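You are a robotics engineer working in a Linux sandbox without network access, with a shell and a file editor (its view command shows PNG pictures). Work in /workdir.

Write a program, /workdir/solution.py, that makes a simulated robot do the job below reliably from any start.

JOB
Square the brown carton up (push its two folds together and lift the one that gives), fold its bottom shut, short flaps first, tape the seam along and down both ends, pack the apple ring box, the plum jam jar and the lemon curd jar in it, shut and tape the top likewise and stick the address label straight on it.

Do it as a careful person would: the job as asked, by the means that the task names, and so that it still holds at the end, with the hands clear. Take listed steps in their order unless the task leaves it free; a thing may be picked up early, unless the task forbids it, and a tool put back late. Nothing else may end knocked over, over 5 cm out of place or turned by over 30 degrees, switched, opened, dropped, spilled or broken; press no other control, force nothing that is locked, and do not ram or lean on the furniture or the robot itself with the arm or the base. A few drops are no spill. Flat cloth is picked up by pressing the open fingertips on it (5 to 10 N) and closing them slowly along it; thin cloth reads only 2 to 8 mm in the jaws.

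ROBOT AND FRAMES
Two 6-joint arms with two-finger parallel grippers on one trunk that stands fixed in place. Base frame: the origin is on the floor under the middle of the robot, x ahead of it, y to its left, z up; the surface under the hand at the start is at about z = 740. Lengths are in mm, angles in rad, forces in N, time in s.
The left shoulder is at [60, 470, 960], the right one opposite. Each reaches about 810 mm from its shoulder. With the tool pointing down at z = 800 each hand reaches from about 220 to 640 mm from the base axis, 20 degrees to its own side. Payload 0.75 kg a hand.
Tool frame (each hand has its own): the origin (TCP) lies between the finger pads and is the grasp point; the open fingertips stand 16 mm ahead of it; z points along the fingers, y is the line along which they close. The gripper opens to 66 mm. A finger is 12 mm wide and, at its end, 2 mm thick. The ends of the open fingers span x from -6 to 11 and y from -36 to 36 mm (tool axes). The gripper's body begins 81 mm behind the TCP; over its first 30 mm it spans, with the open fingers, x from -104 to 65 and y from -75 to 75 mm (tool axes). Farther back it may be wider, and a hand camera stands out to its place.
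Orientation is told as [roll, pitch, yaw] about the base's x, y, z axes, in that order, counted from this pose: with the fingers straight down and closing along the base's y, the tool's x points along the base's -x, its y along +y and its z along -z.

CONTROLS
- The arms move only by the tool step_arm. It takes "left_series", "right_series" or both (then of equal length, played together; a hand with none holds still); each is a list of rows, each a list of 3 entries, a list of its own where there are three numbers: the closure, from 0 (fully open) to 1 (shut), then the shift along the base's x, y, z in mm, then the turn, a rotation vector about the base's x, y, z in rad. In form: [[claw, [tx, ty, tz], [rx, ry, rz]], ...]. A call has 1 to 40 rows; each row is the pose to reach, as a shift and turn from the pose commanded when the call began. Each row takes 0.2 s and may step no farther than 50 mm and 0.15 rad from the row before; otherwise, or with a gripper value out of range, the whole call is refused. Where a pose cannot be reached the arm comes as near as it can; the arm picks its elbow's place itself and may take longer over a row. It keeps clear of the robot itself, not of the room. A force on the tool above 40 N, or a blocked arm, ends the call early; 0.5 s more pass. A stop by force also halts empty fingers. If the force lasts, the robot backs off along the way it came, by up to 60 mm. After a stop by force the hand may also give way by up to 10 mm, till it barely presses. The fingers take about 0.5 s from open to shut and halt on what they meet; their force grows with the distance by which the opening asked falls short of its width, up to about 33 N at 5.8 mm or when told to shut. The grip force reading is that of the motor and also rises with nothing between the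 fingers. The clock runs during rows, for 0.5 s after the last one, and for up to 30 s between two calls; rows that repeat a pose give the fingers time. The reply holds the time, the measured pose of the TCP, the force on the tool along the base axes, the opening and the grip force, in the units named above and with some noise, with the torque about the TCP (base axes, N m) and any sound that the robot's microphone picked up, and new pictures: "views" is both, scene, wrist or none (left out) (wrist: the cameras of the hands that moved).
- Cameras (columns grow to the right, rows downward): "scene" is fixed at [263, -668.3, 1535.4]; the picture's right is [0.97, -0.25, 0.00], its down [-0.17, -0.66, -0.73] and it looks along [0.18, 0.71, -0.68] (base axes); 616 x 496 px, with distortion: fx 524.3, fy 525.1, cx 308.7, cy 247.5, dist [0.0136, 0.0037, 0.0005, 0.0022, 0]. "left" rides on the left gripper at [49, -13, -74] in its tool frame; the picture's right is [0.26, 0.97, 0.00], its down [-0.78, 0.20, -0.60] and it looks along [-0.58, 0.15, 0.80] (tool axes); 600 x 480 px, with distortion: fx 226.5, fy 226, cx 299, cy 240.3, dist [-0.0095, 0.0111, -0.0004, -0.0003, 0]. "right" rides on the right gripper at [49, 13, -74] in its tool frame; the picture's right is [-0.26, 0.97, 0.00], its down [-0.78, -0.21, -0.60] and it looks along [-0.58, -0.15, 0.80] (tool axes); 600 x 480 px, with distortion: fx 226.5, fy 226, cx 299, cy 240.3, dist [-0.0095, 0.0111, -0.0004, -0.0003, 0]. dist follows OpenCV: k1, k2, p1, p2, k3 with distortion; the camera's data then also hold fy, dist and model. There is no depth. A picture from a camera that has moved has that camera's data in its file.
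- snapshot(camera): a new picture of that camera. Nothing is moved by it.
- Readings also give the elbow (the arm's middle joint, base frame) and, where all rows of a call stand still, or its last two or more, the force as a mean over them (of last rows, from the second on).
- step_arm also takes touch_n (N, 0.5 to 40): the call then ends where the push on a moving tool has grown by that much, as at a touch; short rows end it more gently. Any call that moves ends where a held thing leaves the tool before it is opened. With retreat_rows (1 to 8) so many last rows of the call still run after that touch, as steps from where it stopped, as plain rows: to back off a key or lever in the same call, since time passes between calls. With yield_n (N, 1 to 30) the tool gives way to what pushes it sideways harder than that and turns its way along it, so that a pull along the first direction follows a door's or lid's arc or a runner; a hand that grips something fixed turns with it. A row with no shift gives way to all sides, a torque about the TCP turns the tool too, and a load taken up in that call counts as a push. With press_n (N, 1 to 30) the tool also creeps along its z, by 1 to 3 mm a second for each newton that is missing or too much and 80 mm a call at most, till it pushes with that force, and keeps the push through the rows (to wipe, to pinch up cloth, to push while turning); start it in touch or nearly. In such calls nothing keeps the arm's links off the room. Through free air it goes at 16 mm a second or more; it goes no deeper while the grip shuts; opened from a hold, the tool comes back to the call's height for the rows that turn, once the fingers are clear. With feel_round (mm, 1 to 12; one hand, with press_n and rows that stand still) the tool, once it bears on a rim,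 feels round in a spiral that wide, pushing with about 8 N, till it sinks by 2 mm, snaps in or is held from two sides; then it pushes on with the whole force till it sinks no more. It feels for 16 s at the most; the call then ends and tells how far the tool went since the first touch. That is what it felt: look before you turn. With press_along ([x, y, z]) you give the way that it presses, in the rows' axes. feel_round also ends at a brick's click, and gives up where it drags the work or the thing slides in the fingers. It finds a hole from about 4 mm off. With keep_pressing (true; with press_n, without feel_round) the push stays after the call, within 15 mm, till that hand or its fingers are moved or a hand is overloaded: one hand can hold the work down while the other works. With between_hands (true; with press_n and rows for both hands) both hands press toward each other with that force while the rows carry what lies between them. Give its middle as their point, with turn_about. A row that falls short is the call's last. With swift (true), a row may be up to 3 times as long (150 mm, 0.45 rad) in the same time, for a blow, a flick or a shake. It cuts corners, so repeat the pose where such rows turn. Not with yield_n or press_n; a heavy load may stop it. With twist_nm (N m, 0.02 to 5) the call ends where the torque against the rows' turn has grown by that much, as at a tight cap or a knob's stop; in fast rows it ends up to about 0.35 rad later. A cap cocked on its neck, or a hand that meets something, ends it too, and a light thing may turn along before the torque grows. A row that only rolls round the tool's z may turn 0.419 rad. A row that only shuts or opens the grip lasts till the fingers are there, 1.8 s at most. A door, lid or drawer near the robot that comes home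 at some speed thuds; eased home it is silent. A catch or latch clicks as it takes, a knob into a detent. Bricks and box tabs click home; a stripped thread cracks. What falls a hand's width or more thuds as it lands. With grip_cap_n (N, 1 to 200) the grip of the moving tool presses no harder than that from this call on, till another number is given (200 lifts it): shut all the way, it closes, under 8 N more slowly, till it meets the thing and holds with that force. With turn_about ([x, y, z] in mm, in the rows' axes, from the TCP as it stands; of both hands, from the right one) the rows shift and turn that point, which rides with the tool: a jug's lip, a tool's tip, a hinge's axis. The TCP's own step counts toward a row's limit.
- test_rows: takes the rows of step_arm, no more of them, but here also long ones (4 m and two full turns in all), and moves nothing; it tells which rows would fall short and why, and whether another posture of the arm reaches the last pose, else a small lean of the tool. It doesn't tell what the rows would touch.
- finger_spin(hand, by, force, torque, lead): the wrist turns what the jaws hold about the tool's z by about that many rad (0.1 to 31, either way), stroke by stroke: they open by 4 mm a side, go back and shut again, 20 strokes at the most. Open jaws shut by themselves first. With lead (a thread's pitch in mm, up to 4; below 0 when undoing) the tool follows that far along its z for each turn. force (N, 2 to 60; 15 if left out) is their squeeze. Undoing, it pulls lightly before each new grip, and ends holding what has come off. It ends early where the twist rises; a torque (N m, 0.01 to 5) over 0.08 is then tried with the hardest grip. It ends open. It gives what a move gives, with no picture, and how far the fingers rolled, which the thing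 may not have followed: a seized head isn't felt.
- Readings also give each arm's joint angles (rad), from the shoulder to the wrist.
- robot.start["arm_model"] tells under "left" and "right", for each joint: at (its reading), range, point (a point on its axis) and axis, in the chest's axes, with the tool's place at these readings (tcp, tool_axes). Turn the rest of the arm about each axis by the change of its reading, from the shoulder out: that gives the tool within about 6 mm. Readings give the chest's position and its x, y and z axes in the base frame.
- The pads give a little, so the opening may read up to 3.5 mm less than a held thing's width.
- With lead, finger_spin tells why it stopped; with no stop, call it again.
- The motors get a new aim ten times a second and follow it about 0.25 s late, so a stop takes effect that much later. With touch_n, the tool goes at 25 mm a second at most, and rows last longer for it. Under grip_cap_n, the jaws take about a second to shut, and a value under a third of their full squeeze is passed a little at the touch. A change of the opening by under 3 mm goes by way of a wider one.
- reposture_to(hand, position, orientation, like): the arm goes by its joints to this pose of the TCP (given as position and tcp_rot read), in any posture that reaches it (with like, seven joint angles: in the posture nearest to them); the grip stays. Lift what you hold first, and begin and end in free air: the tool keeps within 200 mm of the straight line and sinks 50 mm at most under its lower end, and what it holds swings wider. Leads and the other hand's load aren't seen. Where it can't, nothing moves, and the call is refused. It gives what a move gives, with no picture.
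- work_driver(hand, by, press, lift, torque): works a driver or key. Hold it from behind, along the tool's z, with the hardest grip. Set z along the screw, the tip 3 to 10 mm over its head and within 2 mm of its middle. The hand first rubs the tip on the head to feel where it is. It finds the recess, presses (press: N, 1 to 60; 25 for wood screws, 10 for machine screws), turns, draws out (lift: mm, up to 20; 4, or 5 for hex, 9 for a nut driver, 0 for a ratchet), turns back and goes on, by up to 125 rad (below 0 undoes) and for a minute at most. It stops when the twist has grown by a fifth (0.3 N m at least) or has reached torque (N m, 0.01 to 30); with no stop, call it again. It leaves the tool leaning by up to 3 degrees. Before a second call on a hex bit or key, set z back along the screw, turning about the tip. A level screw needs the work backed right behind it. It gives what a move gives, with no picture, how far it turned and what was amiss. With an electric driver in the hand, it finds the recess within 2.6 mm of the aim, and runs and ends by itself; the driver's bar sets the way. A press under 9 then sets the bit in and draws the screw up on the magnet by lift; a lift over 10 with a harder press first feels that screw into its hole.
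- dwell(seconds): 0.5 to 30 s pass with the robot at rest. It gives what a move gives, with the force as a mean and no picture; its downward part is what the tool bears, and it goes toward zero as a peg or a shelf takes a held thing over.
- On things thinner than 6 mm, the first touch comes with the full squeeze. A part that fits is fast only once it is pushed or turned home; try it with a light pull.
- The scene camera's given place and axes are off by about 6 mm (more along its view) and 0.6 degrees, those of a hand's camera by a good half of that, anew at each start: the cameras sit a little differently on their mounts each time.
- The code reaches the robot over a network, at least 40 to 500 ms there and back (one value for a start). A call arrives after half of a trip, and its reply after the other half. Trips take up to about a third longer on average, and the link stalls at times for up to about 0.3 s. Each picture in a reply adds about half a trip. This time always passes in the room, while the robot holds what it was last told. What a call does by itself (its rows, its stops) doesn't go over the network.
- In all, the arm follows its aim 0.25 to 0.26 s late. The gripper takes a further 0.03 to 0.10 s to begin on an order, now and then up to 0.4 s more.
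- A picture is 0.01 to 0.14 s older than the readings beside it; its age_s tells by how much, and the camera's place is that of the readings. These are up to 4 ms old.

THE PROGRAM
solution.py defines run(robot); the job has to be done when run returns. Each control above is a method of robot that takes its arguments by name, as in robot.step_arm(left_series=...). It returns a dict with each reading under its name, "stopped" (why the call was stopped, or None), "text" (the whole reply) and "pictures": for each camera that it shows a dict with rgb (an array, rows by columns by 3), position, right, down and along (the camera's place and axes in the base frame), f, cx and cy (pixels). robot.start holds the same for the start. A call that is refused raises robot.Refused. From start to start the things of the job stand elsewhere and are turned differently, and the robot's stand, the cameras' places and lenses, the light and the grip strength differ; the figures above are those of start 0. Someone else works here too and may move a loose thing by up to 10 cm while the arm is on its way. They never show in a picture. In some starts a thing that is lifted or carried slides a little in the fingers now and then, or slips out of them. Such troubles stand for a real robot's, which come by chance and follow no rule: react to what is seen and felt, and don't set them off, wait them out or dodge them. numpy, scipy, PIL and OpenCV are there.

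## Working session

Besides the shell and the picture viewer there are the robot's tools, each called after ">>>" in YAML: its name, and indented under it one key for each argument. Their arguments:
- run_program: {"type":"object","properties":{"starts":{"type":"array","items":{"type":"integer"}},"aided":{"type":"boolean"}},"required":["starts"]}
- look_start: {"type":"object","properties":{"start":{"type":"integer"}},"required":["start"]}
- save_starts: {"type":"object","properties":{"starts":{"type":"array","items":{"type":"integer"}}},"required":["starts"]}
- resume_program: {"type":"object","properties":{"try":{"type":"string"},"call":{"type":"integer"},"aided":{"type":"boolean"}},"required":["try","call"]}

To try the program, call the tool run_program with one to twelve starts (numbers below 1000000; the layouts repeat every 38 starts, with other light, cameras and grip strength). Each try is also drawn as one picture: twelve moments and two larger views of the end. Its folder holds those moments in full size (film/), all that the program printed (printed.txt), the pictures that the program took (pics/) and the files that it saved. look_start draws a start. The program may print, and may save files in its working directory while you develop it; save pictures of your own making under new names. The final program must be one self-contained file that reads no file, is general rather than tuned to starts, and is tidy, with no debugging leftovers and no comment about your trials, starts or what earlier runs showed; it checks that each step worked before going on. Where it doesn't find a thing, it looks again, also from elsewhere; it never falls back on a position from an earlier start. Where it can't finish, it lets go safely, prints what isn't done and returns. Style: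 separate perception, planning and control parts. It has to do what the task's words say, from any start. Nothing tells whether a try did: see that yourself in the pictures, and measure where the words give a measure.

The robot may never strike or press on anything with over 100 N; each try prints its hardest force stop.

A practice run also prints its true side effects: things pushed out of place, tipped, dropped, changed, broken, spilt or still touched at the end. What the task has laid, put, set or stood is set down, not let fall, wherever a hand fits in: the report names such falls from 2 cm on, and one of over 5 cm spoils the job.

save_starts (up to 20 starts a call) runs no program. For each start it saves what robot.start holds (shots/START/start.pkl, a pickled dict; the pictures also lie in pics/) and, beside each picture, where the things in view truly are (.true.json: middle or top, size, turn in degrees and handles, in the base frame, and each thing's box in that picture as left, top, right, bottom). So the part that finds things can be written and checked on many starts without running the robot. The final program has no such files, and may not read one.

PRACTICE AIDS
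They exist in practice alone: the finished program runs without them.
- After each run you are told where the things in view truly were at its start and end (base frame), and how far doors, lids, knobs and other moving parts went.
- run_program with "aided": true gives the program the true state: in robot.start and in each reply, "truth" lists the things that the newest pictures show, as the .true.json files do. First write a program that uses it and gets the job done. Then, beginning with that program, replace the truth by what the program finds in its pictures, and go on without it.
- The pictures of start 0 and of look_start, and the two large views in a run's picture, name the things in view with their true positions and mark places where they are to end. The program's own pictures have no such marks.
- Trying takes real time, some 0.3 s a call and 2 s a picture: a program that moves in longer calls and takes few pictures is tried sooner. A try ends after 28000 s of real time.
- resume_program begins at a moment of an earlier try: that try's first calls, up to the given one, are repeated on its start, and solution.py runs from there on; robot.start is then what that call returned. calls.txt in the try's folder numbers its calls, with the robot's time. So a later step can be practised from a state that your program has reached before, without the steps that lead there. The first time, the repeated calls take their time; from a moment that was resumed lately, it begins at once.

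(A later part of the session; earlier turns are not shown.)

```bash
cd /workdir && sed -n 420,780p src/6_job.py
```

```text
        goal = self.scene.spot(self.scene.carton.rolls)
        for attempt in range(4):
            self.look_at_carton(self.left, self.right, free=(self.right, self.left))
            off = goal - self.scene.carton[:3]
            if norm(off[:2]) < tolerance and abs(off[2]) < tolerance / 3:
                return
            self.reach_for_walls(lambda c: hold(c, 30, 125), False, 0)
            start = carton = self.scene.carton
            self.clamp([hold(carton, 0, 100)], carton.n, 0, step=15)
            self.clamp([hold(carton)], carton.n, 6, step=5)
            for share in (0.3, 0.6, 0.9, 1, 1):
                carton = Carton(*(start[:3] + (goal - start[:3]) * share), *start[3:])
                self.clamp([hold(carton)], carton.n, 6, step=8)
                self.trim_together(EVERY_WAY * 0.7)
            self.clamp([hold(carton)], carton.n, 0, least=3)
            self.scene.carton = carton
            self.leave_walls()
        raise Trouble("the carton could not be moved to where the hands reach it")

    # ---- folding ------------------------------------------------------------

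    def set_flaps(self, angles):
        self.scene.carton = self.scene.carton.with_flaps(angles)

    def fold_shut(self):
        """Fold the upper flaps in, short ones first; the left hand ends holding both long ones."""
        self.centre_carton(22)
        self.fold_near_flap()
        self.fold_far_flap()
        self.fold_left_flap()
        self.fold_right_flap()
        self.hand_over()

    def fold_near_flap(self):
        """Fold the near flap and press on it; the right hand backs the carton up at the far flap."""
        body, left, right = self.body, self.left, self.right
        for attempt in range(4):
            carton = self.scene.carton
            self.travel(left, moved(at_near_flap(carton, 0), Z * 5 - carton.e * 35), flipped=False, closure=1)
            self.travel(right, moved(at_far_flap(carton, 0, 55), Z * 50 + carton.e * 15), flipped=False, closure=0)
            if self.look_at_carton(left, right) < 10:
                break
            self.rest(right)
            self.centre_carton(22)
        carton = self.scene.carton
        e = carton.e
        body.go({LEFT: [moved(at_near_flap(carton, 0), -e * 10)], RIGHT: [moved(at_far_flap(carton, 0, 55), e * 12)]},
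                step=8, learn=EVERY_WAY)
        for near, far, force in (0, 0, 0), (14, 12, 4), (30, 24, 4), (46, 32, 3.5), (60, 34, 2.5), (74, 32, 1.5):
            body.go({LEFT: [at_near_flap(carton, near)], RIGHT: [at_far_flap(carton, far, 55)]},
                    {LEFT: e * force - Z * 6 * sin(near), RIGHT: -e * force}, step=8, learn=EVERY_WAY * (near < 65))
        left.trim = left.trim * FLAT
        body.go({LEFT: [at_near_flap(carton, 95)], RIGHT: [at_far_flap(carton, 24, 55)]},
                {LEFT: -Z * 20, RIGHT: ZERO}, step=4)
        self.set_flaps({NEAR_FLAP: 103, FAR_FLAP: None})
        require(left.tip[2] < carton.rim[2] + 5, "the near flap is not down")
        right.shift(e * 18 + Z * 20, step=10)

    def fold_far_flap(self):
        """Fold the far flap with one right finger; the other one comes to rest on the near flap."""
        left, right = self.left, self.right
        self.look_at_carton(left, right, held=True)
        carton = self.scene.carton
        e = carton.e
        right.trim = ZERO
        for clear in 22, 10:
            right.go(moved(at_far_flap(carton, 14), e * clear), step=8, learn=EVERY_WAY)
        for angle in 16, 30, 44, 58, 72, 84:
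            right.go(at_far_flap(carton, angle), push=-3 * (e * cos(angle) + Z * sin(angle)),
                     step=8, learn=EVERY_WAY, most=12)
        right.trim = right.trim * FLAT
        right.go(at_far_flap(carton, 95), push=-Z * 18, step=4, least=3)
        self.set_flaps({FAR_FLAP: 103})
        require(right.tip[2] < carton.rim[2] + 5, "the far flap is not down")
        left.go(moved(left.aim, Z * 35 - e * 30), push=ZERO, step=8)
        left.shift(Z * 40 - e * 70)

    def fold_left_flap(self):
        """Push the left flap over with one finger, which then stays on it, and draw the right hand out."""
        body, left, right = self.body, self.left, self.right

        def over(angle, radius):
            return at_left_flap(self.scene.carton, angle, radius)

        n = self.scene.carton.n
        self.travel(left, moved(over(0, 66), n * 30 + Z * 20), flipped=False, closure=0, margin=15)
        self.look_at_carton(left, right, held=True)
        left.go(moved(over(0, 66), n * 10), step=10, learn=EVERY_WAY)
        for angle in 2, 16, 32, 48, 62:
            if angle == 48:
                self.set_flaps({LEFT_FLAP: None})
                self.look_at_carton(left, right, held=True)
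            body.go({LEFT: [over(angle, 66 - angle / 12)], RIGHT: [right.aim]},
                    {LEFT: -n * 4 * cos(angle) - Z * 5, RIGHT: n * 2.5 * cos(angle) - Z * 18}, step=8)
            left.trim = np.clip(left.trim + 0.6 * left.miss(), -15, 15)
        require(norm(left.miss()) < 20, "the left flap does not fold")
        body.go({LEFT: [over(*stage) for stage in ((68, 60), (74, 59), (80, 58), (86, 57))],
                 RIGHT: [moved(right.aim, Z * up - n * back) for up, back in ((20, 15), (45, 19), (72, 22), (100, 25))]},
                {LEFT: -Z * 8, RIGHT: ZERO}, step=7)
        left.trim = left.trim * FLAT
        left.go(over(90, 57), push=-Z * 20, least=3)
        self.set_flaps({NEAR_FLAP: None, FAR_FLAP: None, LEFT_FLAP: 93})
        require(left.tip[2] < self.scene.carton.rim[2] + 45, "the left flap is not down")

    def fold_right_flap(self):
        right = self.right

        def over(angle, inward):
            c = self.scene.carton
            return tip(behind_flap(c.rim - c.n * (106 - inward), c.n, 66, angle), lean(c.n, 35))

        n = self.scene.carton.n
        self.travel(right, moved(over(0, 0), -n * 31 + Z * 4), flipped=False, closure=0.4)
        self.look_at_carton(self.left, right, held=True)
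        for stage in (0, 0), (15, 3), (30, 5), (45, 5), (60, 5):
            right.go(over(*stage), push=n * 3 - Z * 2, step=8, learn=EVERY_WAY, most=15)
        for angle in 75, 88:
            right.go(over(angle, 5), push=-Z * 6, step=8, learn=EVERY_WAY, most=15)
        require(right.tip[2] < self.scene.carton.rim[2] + 15, "the right flap is not down")
        self.set_flaps(dict(enumerate(SHUT)))

    def hand_over(self):
        """Put the left fingertips on both long flaps, near the robot, and free the right hand."""
        left, right = self.left, self.right
        self.look_at_carton(left, right, held=True)
        carton = self.scene.carton
        n, R = carton.n, lean(heading(carton.yaw - 35), 50)
        point = carton.rim - carton.e * 32 - n * 2 + Z * 8
        left.trim = ZERO
        left.go(moved(left.aim, Z * 75 + n * 25), push=ZERO, step=12)
        above = tip(point + n * 45 + Z * 85, R)
        left.go(steeper_between(left.aim, above), above)
        for aside, up in (28, 56), (12, 28), (0, 5):
            left.go(tip(point + n * aside + Z * up, R), push=-Z * 3, step=8, learn=EVERY_WAY)
        left.trim = left.trim * FLAT
        left.go(tip(point - Z * 4, R), push=-Z * 22, least=3)
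        right.go(moved(right.aim, Z * 80 - n * 40), push=ZERO, step=12)
        require(left.tip[2] < carton.rim[2] + 16, "the long flaps are not down")

    # ---- taping -------------------------------------------------------------

    def tape(self):
        self.take_gun()
        for attempt in range(3):
            if self.run_tape(attempt == 0):
                break
        else:
            raise Trouble("the tape does not run unbroken from end to end")
        self.left.go(moved(self.left.aim, vec(0, 60, 70)), push=ZERO)
        self.put_gun_back()
        self.rest(self.left)
        self.rest(self.right)
        self.look_at_carton(self.left, self.right)

    def take_gun(self):
        arm = self.right
        for attempt in range(5):
            pose = compose(lying_gun(self.scene.places[GUN]), GUN_GRIP)
            self.travel(arm, moved(pose, Z * 80), flipped=False, closure=0.3, margin=20)
            if self.look_again(GUN, arm) > 12:
                continue
            pose = compose(lying_gun(self.scene.places[GUN]), GUN_GRIP)
            arm.go(moved(pose, Z * 30), step=12, learn=EVERY_WAY)
            arm.go(pose, step=8)
            arm.settle(1)
            arm.grip(1)
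            self.hold_gun(inverse(GUN_GRIP))
            arm.shift(Z * 25, step=6)
            if 15 < arm.gap < 30 and self.look_at_gun():
                return arm.shift(Z * 130, step=15)
            self.put_gun_back()
        raise Trouble("the tape gun could not be picked up")

    def hold_gun(self, in_hand):
        balls = np.array([(34, 10, 0, 58), (*ROLLER, 30), (100, -35, 0, 30), (-130, -16, 0, 22), (-90, -16, 0, 22)])
        balls[:, :3] = in_hand.p + balls[:, :3] @ in_hand.R.T
        self.in_hand = in_hand
        self.right.carry(0.3, in_hand.p + in_hand.R @ vec(30, -5, 0), balls, in_hand.p + in_hand.R @ ROLLER)

    def look_at_gun(self):
        """Measure how the gun sits in the hand; False if it is not to be seen there."""
        in_hand = find_gun_in_hand(self.body.snapshot(RIGHT), self.in_hand)
        if in_hand is not None:
            self.hold_gun(in_hand)
        return in_hand is not None

    def put_gun_back(self):
        arm = self.right
        gun = lying_gun(self.scene.places[GUN])
        if norm(compose(arm.pose, self.in_hand).p - gun.p) > 50:
            self.travel(arm, compose(moved(gun, Z * 100), inverse(self.in_hand)), GUN, flipped=False)
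            arm.go(compose(moved(gun, Z * 30), inverse(self.in_hand)), step=15)
        self.look_at_gun()
        pose = compose(gun, inverse(self.in_hand))
        arm.go(moved(pose, Z * 20), learn=EVERY_WAY)
        arm.lower(pose)
        arm.grip(0.3)
        self.in_hand = None
        arm.shift(Z * 90, step=15)
        require(self.look_again(GUN, arm) < 30, "the tape gun is not back in its place")

    def roller_at(self, along, up, slant):
        """Pose that has the roller's axis that far along the seam and above it."""
        carton = self.scene.carton
        R = gun_axes(carton, slant)
        return compose(Pose(carton.rim + carton.e * along + Z * (2 + up) - R @ ROLLER, R), inverse(self.in_hand))

    def roll_to(self, along, up, slant, facing=None, force=0, drag=0, **options):
        """Move the roller, pressing on a face whose normal is that far from the upright."""
        arm, carton = self.right, self.scene.carton
        normal = ZERO if facing is None else carton.e * sin(facing) + Z * cos(facing)
        load = normal * force - np.cross(normal, carton.n) * drag
        across = gun_axes(carton, slant) @ unit(vec(36, 180, 0))
        give = 0.55 * load + 2.9 * across * (across @ load)
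        arm.go(moved(self.roller_at(along, up, slant), -give), push=-load, **{"step": 5, **options})
        miss = arm.miss()
        miss = miss - normal * (normal @ miss) if facing in (None, 0, 90, -90) else carton.n * (carton.n @ miss)
        arm.trim = np.clip(arm.trim + 0.7 * miss, -15, 15)

    def roll_along(self, start, end, facing, force):
        """Roll from one place (along, up, slant) to another; tells how many lengths of tape were heard."""
        heard = len(self.body.sounds)
        for place in np.linspace(start, end, 2 + int(norm(np.subtract(end, start)[:2]) / 9.5))[1:]:
            self.roll_to(*place, facing, force, 2)
        return self.body.sounds[heard:].count("rip")

    def step_aside(self):
        """Move the left fingertips from the seam to the left flap's crease."""
        left, carton = self.left, self.scene.carton
        aside = tip(carton.rim + carton.n * 62 - carton.e * 10 + Z * 2, lean(heading(carton.yaw - 75), 50))
        left.go(moved(left.aim, Z * 30), push=ZERO, least=2)
        left.trim = ZERO
        left.go(steeper_between(left.aim, moved(aside, Z * 35)), moved(aside, Z * 35), closure=1, step=15, learn=FLAT)
        left.go(aside, push=-Z * 18, step=8)

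    def run_tape(self, left_on_seam):
        """Lay tape up the far wall, along the seam and down the near wall; True if it went on in one piece."""
        arm, sounds, roll_to, roll_along = self.right, self.body.sounds, self.roll_to, self.roll_along
        self.travel(arm, self.roller_at(145, 30, 0), GUN, flipped=False, margin=20)
        require(self.look_at_gun(), "the tape gun is not in the hand")
        self.look_at_carton(self.left, arm, held=True)
        arm.go(self.roller_at(135, -50, 0), step=10, learn=EVERY_WAY)
        roll_to(126, -50, 0)
        roll_to(120.5, -50, 0, 90, 6, least=4, hold=3)
        roll_along((120.5, -50, 0), (120.5, -32, 0), 90, 6)
        sounds.clear()
        up_far_wall = roll_along((120.5, -32, 0), (120.5, -4, 0), 90, 6)
        roll_to(121, 8, 0, 90, 1, 2, least=3)
        roll_to(118, 24, -2, least=3)
        require(self.look_at_gun(), "the tape gun is not in the hand")
        roll_to(98, 22, -4, least=3)
        roll_to(98, 12, -4, 0, 10, least=3)
        at_far_end = roll_along((98, 12, -4), (56, 12, -6), 0, 10)
        if left_on_seam:
            require(at_far_end, "the tape does not stick")
            self.step_aside()
        roll_along((56, 12, -6), (-94, 12, -10), 0, 10)
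        roll_to(-108, 13, -22, 0, 5, 2, least=3)
        roll_to(-130, 10, -42, least=3)
        roll_to(-132, -10, -58, least=3)
        require(self.look_at_gun(), "the tape gun is not in the hand")
        roll_to(-120.5, -10, -58, -90, 6, 2, least=4)
        down_near_wall = roll_along((-120.5, -10, -58), (-120.5, -37, -59), -90, 6)
        whole = "snap" not in sounds
        down_near_wall += roll_along((-120.5, -37, -59), (-120.5, -56, -59), -90, 6)
        sounds.clear()
        for stage in (-120.5, -56, -50), (-120.5, -56, -44), (-121.5, -56, -38):
            if "snap" not in sounds:
                roll_to(*stage, -90, 6)
        roll_to(-145, -56, -46)
        arm.go(self.roller_at(-150, 50, -46), step=10)
        covered = seam_is_taped(self.pictures(self.left), self.scene.carton)
        return covered and whole and min(up_far_wall, down_near_wall) > 0

    # ---- labelling ----------------------------------------------------------

    def label_way(self, pitch, aside):
        """Poses that take the label off its feeder."""
        place = self.scene.places[LABEL]
        u = heading(place[2])
        grip = label_grip(level(place, 815) - u * 40, u, pitch, aside)
        return [moved(grip, -u * back + Z * up) for back, up in
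                ((50, 15), (28, 0), (0, 0), (15, 3), (40, 8), (80, 18), (105, 70))]

    def stick_label(self):
        body, scene, left, right = self.body, self.scene, self.left, self.right
        self.centre_carton(25)
        self.rest(right)
        for attempt in range(4):
            space = self.space(left, LABEL, closure=0.6)
            plans = [(pitch, aside) for aside in (-20, -30, -10, -40, 0) for pitch in (12, 17, 22)]
            plan = next((plan for plan in plans if space.bend_for(self.label_way(*plan), 6, [True])), None)
            require(plan, "the label is out of reach")
            self.travel(left, self.label_way(*plan)[0], flipped=True, closure=0.6, margin=15)
            if self.look_again(LABEL, right) < 8:
                break
        _, near, grip, *pulls = self.label_way(*plan)
        left.go(near, step=8)
        left.settle()
        left.go(grip, step=6)
        left.settle()
        left.grip(1)
        left.go(*pulls, step=6)

        def over(along, up):
            c = scene.carton
            return label_grip(c.rim + c.n * 41 + c.e * along + Z * (2 + up), c.e, 17, plan[1])

        self.travel(left, over(-28, 75), flipped=True)
        self.look_at_carton(right)
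        left.go(over(-28, 70))
        left.settle(1)
        for stage in (-29, 50), (-34, 35), (-38, 20), (-40, 11):
            left.go(over(*stage), step=5, learn=EVERY_WAY)
        carton = scene.carton

        def dab(along, aside=0):
            pose = tip(carton.rim + carton.n * (41 + aside) + carton.e * along + Z * 2, lean(carton.n, 20))
            right.go(moved(pose, Z * 14), step=12, learn=FLAT)
            right.go(pose, push=-Z * 8, step=4, least=3)
            right.go(moved(pose, Z * 14), push=ZERO, least=2)

        self.travel(right, tip(carton.rim + carton.n * 41 + carton.e * 42 + Z * 40, lean(carton.n, 20)), closure=1)
        dab(42)
        dab(10)
        left.grip(0.85, hold=3)
        left.shift(-carton.e * 8 + Z, -carton.e * 25 + Z * 5, step=4)
        left.shift(-carton.e * 5 + Z * 60 + carton.n * 50)
        self.rest(left)
        for along, aside in (-20, 0), (-48, 24), (-48, -24), (48, -24), (48, 24):
            dab(along, aside)
        right.shift(Z * 60)
        self.rest(right)

    def give_up(self):
        """Put down what is held and draw both hands back, as far as that can be done."""
        def lift(arm):
            arm.go(moved(arm.pose, Z * 60), push=ZERO, step=10)

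        moves = [lambda: lift(self.right), lambda: lift(self.left), lambda: self.in_hand and self.put_gun_back(),
                 lambda: self.rest(self.right), lambda: self.rest(self.left)]
        for move in moves if self.scene else ():
            try:
                move()
            except (Trouble, self.body.robot.Refused):
                continue


def run(robot):
    job = Job(robot)
    steps = job.steps()
    for i, (_, step) in enumerate(steps):
        try:
            step()
        except (Trouble, robot.Refused) as trouble:
            print(f"Stopped: {trouble}. Not done: {', '.join(what for what, _ in steps[i:])}.")
            return job.give_up()
    print("The carton is packed, taped and labelled.")
```

```bash
cd /workdir && cat src/5_control.py src/3_route.py
```

```text
# =============================================================================
# Control
# =============================================================================

FRICTION = np.radians(vec(0.08, 0.66, 0.40, 0.18, 0.20, 0.15))   # by which each joint trails
SOFTNESS = np.radians(vec(0.95, 0.17, 0.12, 0.70, 0.60, 2.00))   # rad for a N m at each joint
OPENING = 66.0

Row = namedtuple("Row", "command closure goal way push")


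class Arm:
    """One arm: where it is, where it was sent, and what it carries and presses with."""

    def __init__(self, body, hand, reply):
        self.body, self.hand = body, hand
        self.nominal = self.chain = Chain(hand)
        self.mount = np.zeros(6)
        self.let_go()
        self.read(reply)
        self.closure = float(np.clip(1 - self.gap / OPENING, 0, 1))
        self.start_over()

    def read(self, reply):
        def reading(name):
            return np.array(reply[f"{self.hand}_{name}"], float)

        self.read_pose = Pose(reading("position"),
                              Rotation.from_euler("xyz", reading("tcp_rot")).as_matrix() @ DOWN)
        coarse = np.delete(reading("joint angles"), 2)
        fine = self.nominal.nearest(self.read_pose, coarse)
        self.q = fine if fine is not None and np.abs(fine - coarse).max() < 0.05 else coarse
        self.force, self.gap = reading("wrist_force"), float(reading("finger_gap"))

    def start_over(self):
        """Take the present posture as the one that was asked for."""
        self.goal, self.way, self.push, self.trim = self.q, np.zeros(6), ZERO, ZERO
        self.aim, self.command = self.pose, self.command_for(self.q, self.way, ZERO)
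        self.astray = True

    def calibrate(self, errors):
        self.chain, self.mount = Chain(self.hand, errors[:6], errors[6:9]), errors[9:]
        self.aim = self.chain.pose(self.goal)

    def carry(self, mass, centre, balls=(), point=FINGERTIP[2] * Z):
        """Note a load (kg), its covering balls and the point that presses; tool frame."""
        self.load, self.held, self.point = (mass, centre), np.reshape(balls, (-1, 4)), point

    def let_go(self):
        self.carry(0.0, ZERO)

    @property
    def pose(self):
        return self.chain.pose(self.q)

    @property
    def flipped(self):
        return bool(self.goal[4] < 0)

    @property
    def tip(self):
        p, R = self.pose
        return p + R[:, 2] * FINGERTIP[2]

    def miss(self):
        """From where the pressing point is to where it should be."""
        pose = self.pose
        return self.aim.p - pose.p + (self.aim.R - pose.R) @ self.point

    def shape(self, closure=None):
        gap = self.gap if closure is None else OPENING * (1 - closure)
        return np.vstack([gripper_balls(self.hand, gap), self.held])

    def balls(self):
        middles, radii = self.chain.balls(self.q, self.shape())
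        return middles[0], radii

    def command_for(self, q, way, push):
        """Pose to command so that the soft joints come to rest at q while pressing with push."""
        elbow, wrist, p, R = self.nominal.links(q + np.vstack([np.zeros(6), np.eye(6) * 1e-5]))
        moment = (0.97 * elbow + 0.46 * wrist + 0.115 * (wrist + R[..., 2] * 45)
                  + 0.6 * (wrist + R @ vec(-12, 0, 105)) + self.load[0] * (p + R @ self.load[1])
                  - 0.165 * elbow)
        work = 9.81 * moment[:, 2] + (p + R @ self.point) @ push
        torque = (work[1:] - work[0]) / 1e-5 / 1000
        return self.nominal.pose(q + FRICTION * way + SOFTNESS * torque)

    def go(self, *poses, push=None, closure=None, **options):
        """Move along straight lines; see Body.go."""
        return self.body.go({self.hand: list(poses)}, {self.hand: push}, {self.hand: closure}, **options)

    def shift(self, *shifts, **options):
        return self.go(*[moved(self.aim, d) for d in shifts], **options)

    def grip(self, closure, hold=4, **options):
        return self.go(self.aim, closure=closure, hold=hold, **options)

    def lower(self, pose):
        """Let a load down onto what is under a pose, in small steps until it is borne."""
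        self.go(moved(pose, Z * 10), step=5)
        height, force = self.miss()[2], self.force[2]
        try:
            for rest in range(7, -9, -3):
                self.go(moved(pose, Z * rest))
                if height - self.miss()[2] > 3 or self.force[2] - force > 8:
                    break
        except Stopped:
            if self.pose.p[2] > pose.p[2] + 15:
                raise
        self.let_go()

    def settle(self, tolerance=0.7, rounds=2):
        """Trim away what the model of the joints has missed."""
        for _ in range(rounds):
            if np.abs(self.miss()).max() > tolerance:
                self.trim = np.clip(self.trim + self.miss(), -20, 20)
                self.go(self.aim)


class Body:
    """Both arms and the link to the robot."""

    def __init__(self, robot):
        self.robot, self.reply = robot, robot.start
        self.arms = {hand: Arm(self, hand, robot.start) for hand in HANDS}
        self.scene_errors = np.zeros(6)
        self.sounds = []

    def take(self, reply):
        self.reply = reply
        for arm in self.arms.values():
            arm.read(reply)

    def calibrate(self, errors):
        self.scene_errors = errors["scene"]
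        for hand, arm in self.arms.items():
            arm.calibrate(errors[hand])

    def other(self, arm):
        return self.arms[LEFT if arm.hand == RIGHT else RIGHT]

    def view_of(self, name, picture):
        blockers = [np.column_stack(arm.balls()) for arm in self.arms.values()]
        view = View(name, picture, np.vstack(blockers), self.arms.get(name))
        if name in self.arms:
            chain = self.arms[name].chain
            return view.corrected(np.r_[chain.offsets, chain.shoulder - Chain(name).shoulder,
                                        self.arms[name].mount])
        return view.corrected(self.scene_errors)

    def snapshot(self, name):
        self.take({**self.reply, **self.robot.snapshot(camera=name)})
        return self.view_of(name, self.reply["pictures"][name])

    def go(self, poses, pushes=None, closures=None, step=30, least=1, hold=1, learn=None, most=25):
        """Move hands along straight lines through their poses, in step with each other.

        The pushes are reached at the end and then stay.  With learn, a mask over
        the base's axes, what is missed at the end is added to the later moves.
        """
        goals = {hand: [] for hand in poses}
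        for targets in itertools.zip_longest(*poses.values()):
            legs = {}
            for hand, target in zip(poses, targets):
                arm = self.arms[hand]
                start = arm.chain.pose(goals[hand][-1] if goals[hand] else arm.goal)
                legs[hand] = start, start if target is None else moved(target, arm.trim)
            far = max(max(norm(b.p - a.p) / step, norm(spin_of(b.R @ a.R.T)) / min(0.1, step / 80))
                      for a, b in legs.values())
            count = max(int(np.ceil(far - 1e-6)), least, 1)
            for (hand, (a, b)), i in itertools.product(legs.items(), range(count)):
                arm, pose = self.arms[hand], between(a, b, (i + 1) / count)
                q = arm.chain.solve(pose, arm.flipped)
                if arm.chain.room(q) < 0 or np.abs(q - (goals[hand] or [arm.goal])[-1]).max() > 1:
                    raise Unreachable(f"the {hand} hand cannot get to {pose.p.round()}")
                goals[hand].append(q)
        self.play(goals, pushes or {}, closures or {}, hold)
        for hand in poses:
            arm = self.arms[hand]
            arm.aim = poses[hand][-1]
            if learn is not None:
                arm.trim = np.clip(arm.trim + 0.8 * learn * arm.miss(), -most, most)

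    def play(self, goals, pushes, closures, hold):
        """Send each hand through its list of postures."""
        rows = {}
        for hand, postures in goals.items():
            arm = self.arms[hand]
            push = arm.push if pushes.get(hand) is None else pushes[hand]
            closure = arm.closure if closures.get(hand) is None else closures[hand]
            rows[hand] = [Row(arm.command, arm.closure, arm.goal, arm.way, arm.push)]
            for i, q in enumerate(postures + postures[-1:] * hold):
                share, last = min(1, (i + 1) / len(postures)), rows[hand][-1]
                way = np.clip(last.way + (q - last.goal) / np.radians(0.12), -1, 1)
                force = arm.push + (push - arm.push) * share
                rows[hand].append(Row(arm.command_for(q, way, force),
                                      arm.closure + (closure - arm.closure) * share, q, way, force))
        steps, i = list(zip(*rows.values())), 1
        while i < len(steps):
            pairs = list(zip(steps[i - 1], steps[i]))
            if any(norm(b.command.p - a.command.p) > 48
                   or norm(spin_of(b.command.R @ a.command.R.T)) > 0.145 for a, b in pairs):
                steps.insert(i, [b._replace(command=between(a.command, b.command, 0.5)) for a, b in pairs])
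            else:
                i += 1
        for i in range(1, len(steps), 40):
            self.send(dict(zip(rows, zip(*steps[i:i + 40]))))

    def send(self, rows):
        series = {}
        for hand, part in rows.items():
            p, R = self.arms[hand].command
            series[hand + "_series"] = [[float(np.clip(row.closure, 0, 1)), (row.command.p - p).tolist(),
                                         spin_of(row.command.R @ R.T).tolist()] for row in part]
        self.take(self.robot.step_arm(**series))
        for heard in re.findall(r"heard: (.*)", self.reply["text"]):
            self.sounds += re.findall(r"\w+", heard)
        short = [hand for hand in rows if f"{hand} hand out of reach" in self.reply["text"]]
        for hand, part in rows.items():
            arm = self.arms[hand]
            arm.command, arm.closure, arm.goal, arm.way, arm.push = part[-1]
            if self.reply["stopped"] or hand in short:
                arm.start_over()
        if self.reply["stopped"] or short:
            raise Stopped(self.reply["stopped"] or f"the {short[0]} hand fell short")

    def space(self, arm, boxes, closure=None):
        return Space(arm.chain, arm.shape(closure), boxes, self.other(arm).balls())

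    def travel(self, arm, pose, boxes, flipped=None, closure=None, margin=25):
        """Go to a pose by a free route, with the wrist bent as it is unless told otherwise."""
        for bent in (arm.flipped, not arm.flipped) if flipped is None else (flipped,):
            end = arm.chain.solve(pose, bent)
            if arm.chain.room(end) > 0:
                break
        else:
            raise Unreachable(f"the {arm.hand} hand cannot get to {pose.p.round()}")
        for attempt in range(3):
            try:
                self.follow(arm, self.space(arm, boxes, closure).route(arm.goal, end, margin, attempt), closure)
                break
            except Stopped:
                if attempt == 2:
                    raise
        if arm.astray:
            arm.command, arm.astray = arm.command_for(arm.q, arm.way, ZERO), False
            self.swing(arm, [end], closure)
        arm.aim, arm.trim = pose, ZERO

    def follow(self, arm, route, closure):
        pending, last = [], arm.goal
        for q in route:
            if q[4] * last[4] < 0:
                middle, reach = last[4] / (last[4] - q[4]), 0.25 / abs(last[4] - q[4])
                self.swing(arm, pending + [last + (q - last) * max(0, middle - reach)], closure)
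                self.bend_over(arm, last + (q - last) * min(1, middle + reach))
                pending = []
            pending.append(q)
            last = q
        self.swing(arm, pending, closure)
        if np.abs(arm.q - last).max() > 0.2:
            arm.start_over()
            raise Stopped(f"the {arm.hand} arm did not follow its route")

    def swing(self, arm, postures, closure=None):
        """Move the joints evenly from one posture to the next."""
        goals = [arm.goal]
        for q in postures:
            line = np.linspace(goals[-1], q, 40)
            _, _, p, _ = arm.chain.links(line)
            far = np.linalg.norm(np.diff(p, axis=0), axis=1).max() * 39
            count = max(far / 36, np.abs(q - goals[-1]).max() / 0.12, norm((q - goals[-1])[3:]) / 0.14)
            goals += list(np.linspace(goals[-1], q, int(count) + 2)[1:])
        self.play({arm.hand: goals[1:]}, {arm.hand: ZERO}, {arm.hand: closure}, 1)

    def bend_over(self, arm, q):
        """Pass the straight wrist, which rows of poses cannot be trusted to do."""
        command = arm.command_for(q, np.zeros(6), ZERO)
        try:
            self.take(self.robot.reposture_to(
                hand=arm.hand, position=command.p.tolist(), like=np.insert(q, 2, 0).tolist(),
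                orientation=Rotation.from_matrix(command.R @ DOWN).as_euler("xyz").tolist()))
            arm.command, arm.goal, arm.way, arm.astray = command, q, np.zeros(6), False
        except self.robot.Refused:
            self.swing(arm, [q])
        if np.abs(arm.q - q).max() > 0.3:
            arm.start_over()
            raise Stopped(f"the {arm.hand} wrist did not bend over")


# =============================================================================
# Planning: routes
# =============================================================================

REACH = vec(500, 450, 350, 200, 200, 110)    # mm of hand travel for a rad of each joint
STRAIGHT_WRIST = 0.22                        # nearer to a straight wrist, poses are shunned
PLATFORM = slab(-300, 195, -600, 600, 835)


class Space:
    """Clearance of one arm's postures from boxes and from the other arm."""

    def __init__(self, chain, hand_balls, boxes, other=None):
        self.chain, self.hand_balls, self.boxes, self.other = chain, hand_balls, boxes, other

    def among(self, boxes):
        """The same arm among other boxes, with the other arm out of the way."""
        return Space(self.chain, self.hand_balls, boxes)

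    def clearance(self, postures):
        middles, radii = self.chain.balls(postures, self.hand_balls)
        foot = box(level(self.chain.shoulder, 900), (170, 170, 210))
        clear = np.minimum((distances(middles[:, 7:], foot) - radii[7:]).min(axis=1),
                           (2.8 - np.atleast_2d(postures)[:, 2]) * 200)
        for thing in [PLATFORM] + self.boxes:
            clear = np.minimum(clear, (distances(middles, thing) - radii).min(axis=1))
        if self.other is not None:
            apart = np.linalg.norm(middles[:, :, None] - self.other[0], axis=3)
            clear = np.minimum(clear, (apart - radii[:, None] - self.other[1] - 10).min(axis=(1, 2)))
        return clear

    def bend_for(self, poses, margin, bends=(False, True)):
        """The first bend of the wrist (flipped or not) with which the poses can be followed, or None."""
        for flipped in bends:
            postures = trace(self.chain, poses, flipped)
            if postures is not None and self.clearance(postures).min() >= margin:
                return flipped
        return None

    def route(self, start, end, margin, seed=0):
        """Postures to pass; the margin tapers off toward ends that have less."""
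        at_ends = np.minimum(self.clearance(np.array([start, end])) - 1, margin)

        def free(a, b):
            line = np.linspace(a, b, 2 + int(length([a, b]) / 12))
            needed = [c + 0.12 * np.linalg.norm((line - q) * REACH, axis=1)
                      for c, q in zip(at_ends, (start, end))]
            return (self.clearance(line) >= np.minimum(margin, np.minimum(*needed))).all()

        if free(start, end):
            return [end]
        random = np.random.default_rng(seed)
        for spread in (50, 100, 160, 240, 300):
            shares = random.choice([0, 0, 0.25, 0.5, 0.75, 1, 1], (160, 1))
            vias = start + (end - start) * shares + random.normal(size=(160, 6)) * spread / REACH
            vias = [q for q, c in zip(vias, self.clearance(vias))
                    if c > margin and self.chain.room(q) > 0.15 and abs(q[4]) > STRAIGHT_WRIST
                    and (q[4] * start[4] > 0 or q[4] * end[4] > 0)]
            ways = [[start, a, b, end] for a, b in itertools.product(
                [q for q in vias if free(start, q)], [q for q in vias if free(q, end)])]
            for way in sorted(ways, key=length)[:120]:
                if np.count_nonzero(np.diff(np.sign([q[4] for q in way]))) < 2 and free(*way[1:3]):
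                    return way[2:] if way[1] is way[2] else way[1:]
        raise Unreachable("no free route")


def length(postures):
    return sum(norm((a - b) * REACH) for a, b in zip(postures, postures[1:]))


def trace(chain, poses, flipped, step=25):
    """Postures along straight lines through poses, or None if the arm cannot follow them."""
    line = poses[:1]
    for a, b in zip(poses, poses[1:]):
        count = 1 + int(max(norm(b.p - a.p), 150 * norm(spin_of(b.R @ a.R.T))) / step)
        line += [between(a, b, (i + 1) / count) for i in range(count)]
    postures = []
    for pose in line:
        q = chain.solve(pose, flipped)
        if (chain.room(q) < 0.05 or abs(q[4]) < STRAIGHT_WRIST
                or (postures and np.abs(q - postures[-1]).max() > 1)):
            return None
        postures.append(q)
    return np.array(postures)
```

```bash
cd /workdir && cat src/0_geometry.py; cat dev/sim.py; cat tmp/fs.sh
```

```text
"""Erect a carton, tape its bottom, pack it, tape its top and label it.

Parts: geometry, perception (what is where), planning (poses and routes),
control (talking to the robot) and the job's steps.  Lengths are in mm,
forces in N and angles in degrees, except joint angles, which are in rad.
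"""
import itertools
import re
from collections import namedtuple

import cv2
import numpy as np
from scipy.ndimage import map_coordinates
from scipy.optimize import least_squares
from scipy.spatial.transform import Rotation


class Trouble(Exception):
    """A step did not work."""


class Unreachable(Trouble):
    """The arm cannot get there."""


class Stopped(Trouble):
    """The robot ended a move early."""


# =============================================================================
# Geometry
# =============================================================================

LEFT, RIGHT = HANDS = ("left", "right")
X, Y, Z = np.eye(3)
ZERO = np.zeros(3)
FLAT = X + Y
DOWN = np.diag([-1.0, 1.0, -1.0])
FINGERTIP = np.array([2.75, 0.0, 16.0])    # middle of the fingers' ends, tool frame
TABLE, MAT = 740.0, 742.0

Pose = namedtuple("Pose", "p R")
Box = namedtuple("Box", "centre half R")


def vec(*numbers):
    return np.array(numbers, float)


def unit(v):
    return np.asarray(v, float) / np.linalg.norm(v)


def unit_rows(v):
    return v / (np.linalg.norm(v, axis=-1, keepdims=True) + 1e-9)


def norm(v):
    return float(np.linalg.norm(v))


def sin(degrees):
    return np.sin(np.radians(degrees))


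def cos(degrees):
    return np.cos(np.radians(degrees))


def spin(vector):
    """Matrix of a rotation vector."""
    return cv2.Rodrigues(np.asarray(vector, float).reshape(3, 1).copy())[0]


def spin_of(R):
    """Rotation vector of a matrix."""
    return Rotation.from_matrix(R).as_rotvec()


def turn(axis, degrees):
    return spin(axis * np.radians(degrees))


def heading(degrees):
    return vec(cos(degrees), sin(degrees), 0)


def azimuth(v):
    return float(np.degrees(np.arctan2(v[1], v[0])))


def wrapped(degrees, period=360):
    return (degrees + period / 2) % period - period / 2


def level(p, z):
    """The point at height z above or below p."""
    return vec(p[0], p[1], z)


def lean(toward, tilt):
    """Tool axes with the fingers down, tilted toward a heading and closing across it."""
    z, y = toward * sin(tilt) - Z * cos(tilt), np.cross(Z, toward)
    return np.column_stack([np.cross(y, z), y, z])


def tip(p, R):
    """Pose that puts the end of the tool's axis at p."""
    return Pose(p - R[:, 2] * FINGERTIP[2], R)


def moved(pose, shift):
    return Pose(pose.p + shift, pose.R)


def between(a, b, share):
    return Pose(a.p + (b.p - a.p) * share, spin(spin_of(b.R @ a.R.T) * share) @ a.R)


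def box(centre, size, yaw=0):
    return Box(np.asarray(centre, float), vec(*size) / 2, turn(Z, yaw))


def slab(x0, x1, y0, y1, top):
    return box(vec(x0 + x1, y0 + y1, top) / 2, (x1 - x0, y1 - y0, top))


def about(axis, angle):
    """Rotation about y (axis 1) or z (axis 2), for one angle or an array of them."""
    i, j = (0, 1) if axis == 2 else (2, 0)
    R = np.zeros(np.shape(angle) + (3, 3))
    R[..., axis, axis] = 1
    R[..., i, i] = R[..., j, j] = np.cos(angle)
    R[..., j, i] = np.sin(angle)
    R[..., i, j] = -R[..., j, i]
    return R


class Chain:
    """Kinematics of one arm: joint readings to the tool's pose and back."""

    LOW = vec(-3.054, -1.815, 0.035, -3.054, -1.833, -3.054)
    HIGH = vec(3.054, 1.222, 3.107, 3.054, 2.199, 3.054)
    UPPER_ARM, FOREARM, HAND = vec(60, 0, 300), 300.0, 200.0

    def __init__(self, hand, offsets=np.zeros(6), shift=ZERO):
        self.sign = -1 if hand == LEFT else 1
        self.offsets = offsets
        self.shoulder = vec(60, -470 * self.sign, 960) + shift

    def links(self, q):
        """Elbow, wrist, tool centre and tool axes, for one posture or an array of them."""
        q = np.moveaxis(q + self.offsets, -1, 0)
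        upper = about(2, self.sign * q[0]) @ about(1, q[1])
        fore = upper @ about(1, q[2])
        R = fore @ about(2, self.sign * q[3]) @ about(1, q[4]) @ about(2, self.sign * q[5])
        elbow = self.shoulder + upper @ self.UPPER_ARM
        wrist = elbow + fore[..., 2] * self.FOREARM
        return elbow, wrist, wrist + R[..., 2] * self.HAND, R

    def pose(self, q):
        return Pose(*self.links(q)[2:])

    def solve(self, pose, flipped):
        """Joint readings for a pose with the wrist bent one way or the other, or None."""
        w = pose.p - pose.R[:, 2] * self.HAND - self.shoulder
        upper, crook = norm(self.UPPER_ARM), np.arctan2(self.UPPER_ARM[0], self.UPPER_ARM[2])
        cosine = (w @ w - upper ** 2 - self.FOREARM ** 2) / (2 * upper * self.FOREARM)
        if abs(cosine) > 1:
            return None
        bend, waist = np.arccos(cosine), np.arctan2(w[1], w[0])
        shoulder = (np.arctan2(np.hypot(w[0], w[1]), w[2]) - crook
                    - np.arctan2(self.FOREARM * np.sin(bend), upper + self.FOREARM * cosine))
        M = (about(2, waist) @ about(1, shoulder + bend + crook)).T @ pose.R
        roll, twist = np.arctan2(M[1, 2], M[0, 2]), np.arctan2(M[2, 1], -M[2, 0])
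        pitch = np.arccos(np.clip(M[2, 2], -1, 1))
        if flipped:
            roll, pitch, twist = roll + np.pi, -pitch, twist + np.pi
        q = vec(self.sign * waist, shoulder, bend + crook, self.sign * roll, pitch, self.sign * twist)
        return wrapped(q - self.offsets, 2 * np.pi)

    def nearest(self, pose, near):
        found = [q for q in (self.solve(pose, False), self.solve(pose, True)) if q is not None]
        return min(found, key=lambda q: np.abs(q - near).sum(), default=None)

    def room(self, q):
        """How far a posture is from the nearest joint limit."""
        return -1.0 if q is None else float(min((q - self.LOW).min(), (self.HIGH - q).min()))

    def balls(self, q, hand_balls):
        """Middles and radii of balls that cover the arm and its hand."""
        elbow, wrist, p, R = self.links(np.atleast_2d(q))
        k = np.linspace(0, 1, 7)[:, None]
        middles = np.concatenate([self.shoulder + k[3:6] * (elbow - self.shoulder)[:, None],
                                  elbow[:, None] + k * (wrist - elbow)[:, None],
                                  p[:, None] + hand_balls[:, :3] @ R.transpose(0, 2, 1)], axis=1)
        return middles, np.r_[np.full(10, 38.0), hand_balls[:, 3]]


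def gripper_balls(hand, gap):
    """Balls (x, y, z, radius; tool frame) that cover a gripper and its cameras."""
    half = gap / 2
    balls = [(0, 0, -180, 30), (0, 0, -140, 30), (0, 0, -100, 30), (-80, 0, -120, 33),
             (-45, 0, -118, 20), (52, -13 if hand == LEFT else 13, -79, 19)]
    for s in (1, -1):
        balls += [(0, 58 * s, -93, 25), (0, 30 * s, -93, 25), (0, (half + 10) * s, -55, 26),
                  (1, (half + 7) * s, -27, 18), (2, (half + 4) * s, -6, 11),
                  (2.7, (half + 1) * s, 10, 6.5)]
    return np.array(balls, float)


def distances(points, thing):
    """Signed distances of points from a box."""
    out = np.abs((points - thing.centre) @ thing.R) - thing.half
    return np.linalg.norm(np.maximum(out, 0), axis=-1) + np.minimum(out.max(axis=-1), 0)
"""offline kinematic dry run of the whole job over layouts: python3 dev/sim.py [layouts] ; V=1 verbose"""
import sys,os,traceback; sys.path.insert(0,'/workdir/tmp')
import sol as S, pickle, numpy as np, time
from sol import *
np.set_printoptions(precision=0,suppress=True,linewidth=200)
W=pickle.load(open('/workdir/data/layouts.pkl','rb')); VERB=int(os.environ.get('V',0))
class Robot:
    class Refused(Exception): pass
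    def reposture_to(s,**k): s.jumps+=1; raise s.Refused()
def where():
    return '/'.join('%s:%d'%(f.name,f.lineno) for f in traceback.extract_stack() if f.filename.endswith('sol.py') and f.lineno>JOB0)[-60:]
JOB0=[i for i,l in enumerate(open('/workdir/tmp/sol.py')) if l.startswith('class Job')][0]
def dry(n,jit=0):
    T,m=W[n]; r=Robot(); r.jumps=0; r.start=pickle.load(open(f'/workdir/shots/{n}/start.pkl','rb')); j=Job(r); b=j.body; clock=[0,0]; low={}; notes=[]; rng=np.random.default_rng(jit)
    def send(rows):
        k=len(next(iter(rows.values()))); clock[0]+=.2*k+.8; Q={h:np.array([x.goal for x in rows[h]]) if h in rows else np.tile(a.goal,(k,1)) for h,a in b.arms.items()}
        B={h:a.chain.balls(Q[h],a.shape(rows[h][-1].closure if h in rows else None)) for h,a in b.arms.items()}
        d=(np.linalg.norm(B[LEFT][0][:,:,None]-B[RIGHT][0][:,None],axis=3)-B[LEFT][1][:,None]-B[RIGHT][1]).min(); D={'arms':d}
        for h in rows:
            a=b.arms[h]; P,rad=B[h]; keep=np.r_[np.ones(10,bool),a.shape()[:,2]<-20] ; keep[28:]=False
            D[h[0]+'-plat']=Space(a.chain,a.shape(),[]).clearance(Q[h]).min()-8
            if j.scene:
                D[h[0]+'-leaf']=(distances(P,j.scene.furniture[2])-rad).min()
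                D[h[0]+'-table']=(distances(P,j.scene.furniture[0])-rad)[:,keep].min()
                for nm,pl in j.scene.places.items():
                    if nm!=FLAT_CARTON and not(nm==GUN and (j.in_hand or 'gun' in where())) and not(nm in GOODS and 'pick' in where()) and not (nm==LABEL and 'label' in where()): D[h[0]+'-'+nm[:5]]=min((distances(P,x)-rad).min() for x in (gun_parts(pl) if nm==GUN else [solid(nm,pl)]))
                c=j.scene.carton
                if c and c.rolls and 'fold' not in where() and 'put_in' not in where(): D[h[0]+'-cart']=(distances(P,c.solid)-rad)[:,keep].min()
            if 'travel' not in where(): D[h[0]+'-room']=min(min(a.chain.room(q),abs(q[4])-.17) for q in Q[h])*100-1
            a.command,a.closure,a.goal,a.way,a.push=rows[h][-1]; a.q=a.goal; a.gap=66*(1-a.closure)
            if a.closure==1 and ('pick' in where() or len(a.held)): a.gap=48 if j.in_hand is None else 22
        if 'roll_along' in where() or 'roll_to' in where(): b.sounds.append('rip')
        if VERB>1: print(where(),{k:round(v) for k,v in D.items() if v<20},*[np.degrees(Q[h][-1]) for h in rows])
        for k,v in D.items():
            if v<3 and v<low.get(k,(99,))[0]: low[k]=(v,where().split('/')[-1])
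    b.send=send
    def req(c,t):
        if 'no free' in t or 'reach' in t or 'cannot' in t or 'no room' in t: REQ(c,t)
    S.require=req
    lf=j.lift_fold
    def survey():
        R_=np.random.default_rng(n+100*jit)
        j.scene=sc=Scene(level(T.get('mat',m),0))
        for nm in GOODS+(LABEL,): sc.places[nm]=vec(*T[nm]['centre'][:2],wrapped(T[nm]['yaw']+90*(nm==LABEL),180))
        g=T.get('blue tape gun',dict(centre=[m[0]+R_.uniform(0,75),m[1]-R_.uniform(305,350)],yaw=R_.uniform(-5,23))); sc.places[GUN]=vec(*g['centre'][:2],g['yaw'])
        c=T.get('brown carton',dict(centre=[m[0]-10,m[1]+70,0],yaw=-100)); sc.places[FLAT_CARTON]=vec(*(vec(*c['centre'])+heading(c['yaw'])*80)[:2],c['yaw'])
        j.rest(j.right); j.rest(j.left)
    j.survey=survey
    def look(*a,**k): clock[1]+=2; return 0
    def lookc(*a,**k):
        clock[1]+=3; c=j.scene.carton
        if jit and 'centre' in where() and 'reach' not in where() and norm(c[:3]-j.scene.spot(c.rolls))<1: d=rng.uniform(-1,1,3)*(16,16,5); j.scene.carton=c._replace(x=c.x+d[0],y=c.y+d[1],yaw=c.yaw+d[2])
        return 0
    S.seam_is_taped=lambda *a:True; j.pictures=lambda *a:[]; j.look_again=look; j.look_at_carton=lookc; j.look_at_gun=lambda:True
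    for nm in('move','slide_flat_carton'):
        def wrap(f,nm=nm):
            def g(*a):
                p=dict(j.scene.places); f(*a); k=a[0] if nm=='move' else FLAT_CARTON; notes.append('%s%s>%s%s'%(k[:4],p[k],j.scene.places[k],a[1][0][0]+str(HOLDS.index(a[1][1])) if nm=='move' else ''))
            return g
        setattr(j,nm,wrap(getattr(j,nm)))
    t0=time.time(); res='ok'
    for what,step in j.steps():
        if VERB: print('==',what,int(clock[0]))
        try: step()
        except Trouble as e: res='FAIL %s: %s @%s'%(what,e,'/'.join('%s:%d'%(f.name,f.lineno) for f in traceback.extract_tb(e.__traceback__) if f.lineno>JOB0)); break
    print(n,res,'t=%d pics=%d jumps=%d cpu=%d'%(*clock,r.jumps,time.time()-t0),' '.join('%s:%d@%s'%(k,*v) for k,v in low.items()),*(notes if os.environ.get('N') else ()),flush=True)
REQ=S.require
for n in list(map(int,sys.argv[1:])) or range(38): dry(n,int(os.environ.get('J',0)))
cat "$@" | sed 's/\. */ /g; s/ \(arms:-7\|l-room:2\|l-cart:-12\|.-cart:-4\)@[a-z_:0-9]*//g; s/ r-room:-[0-9]*@roll_to:[0-9]*//; s/pics=.*cpu=[0-9]*//; s/  */ /g' | cut -c1-330
```

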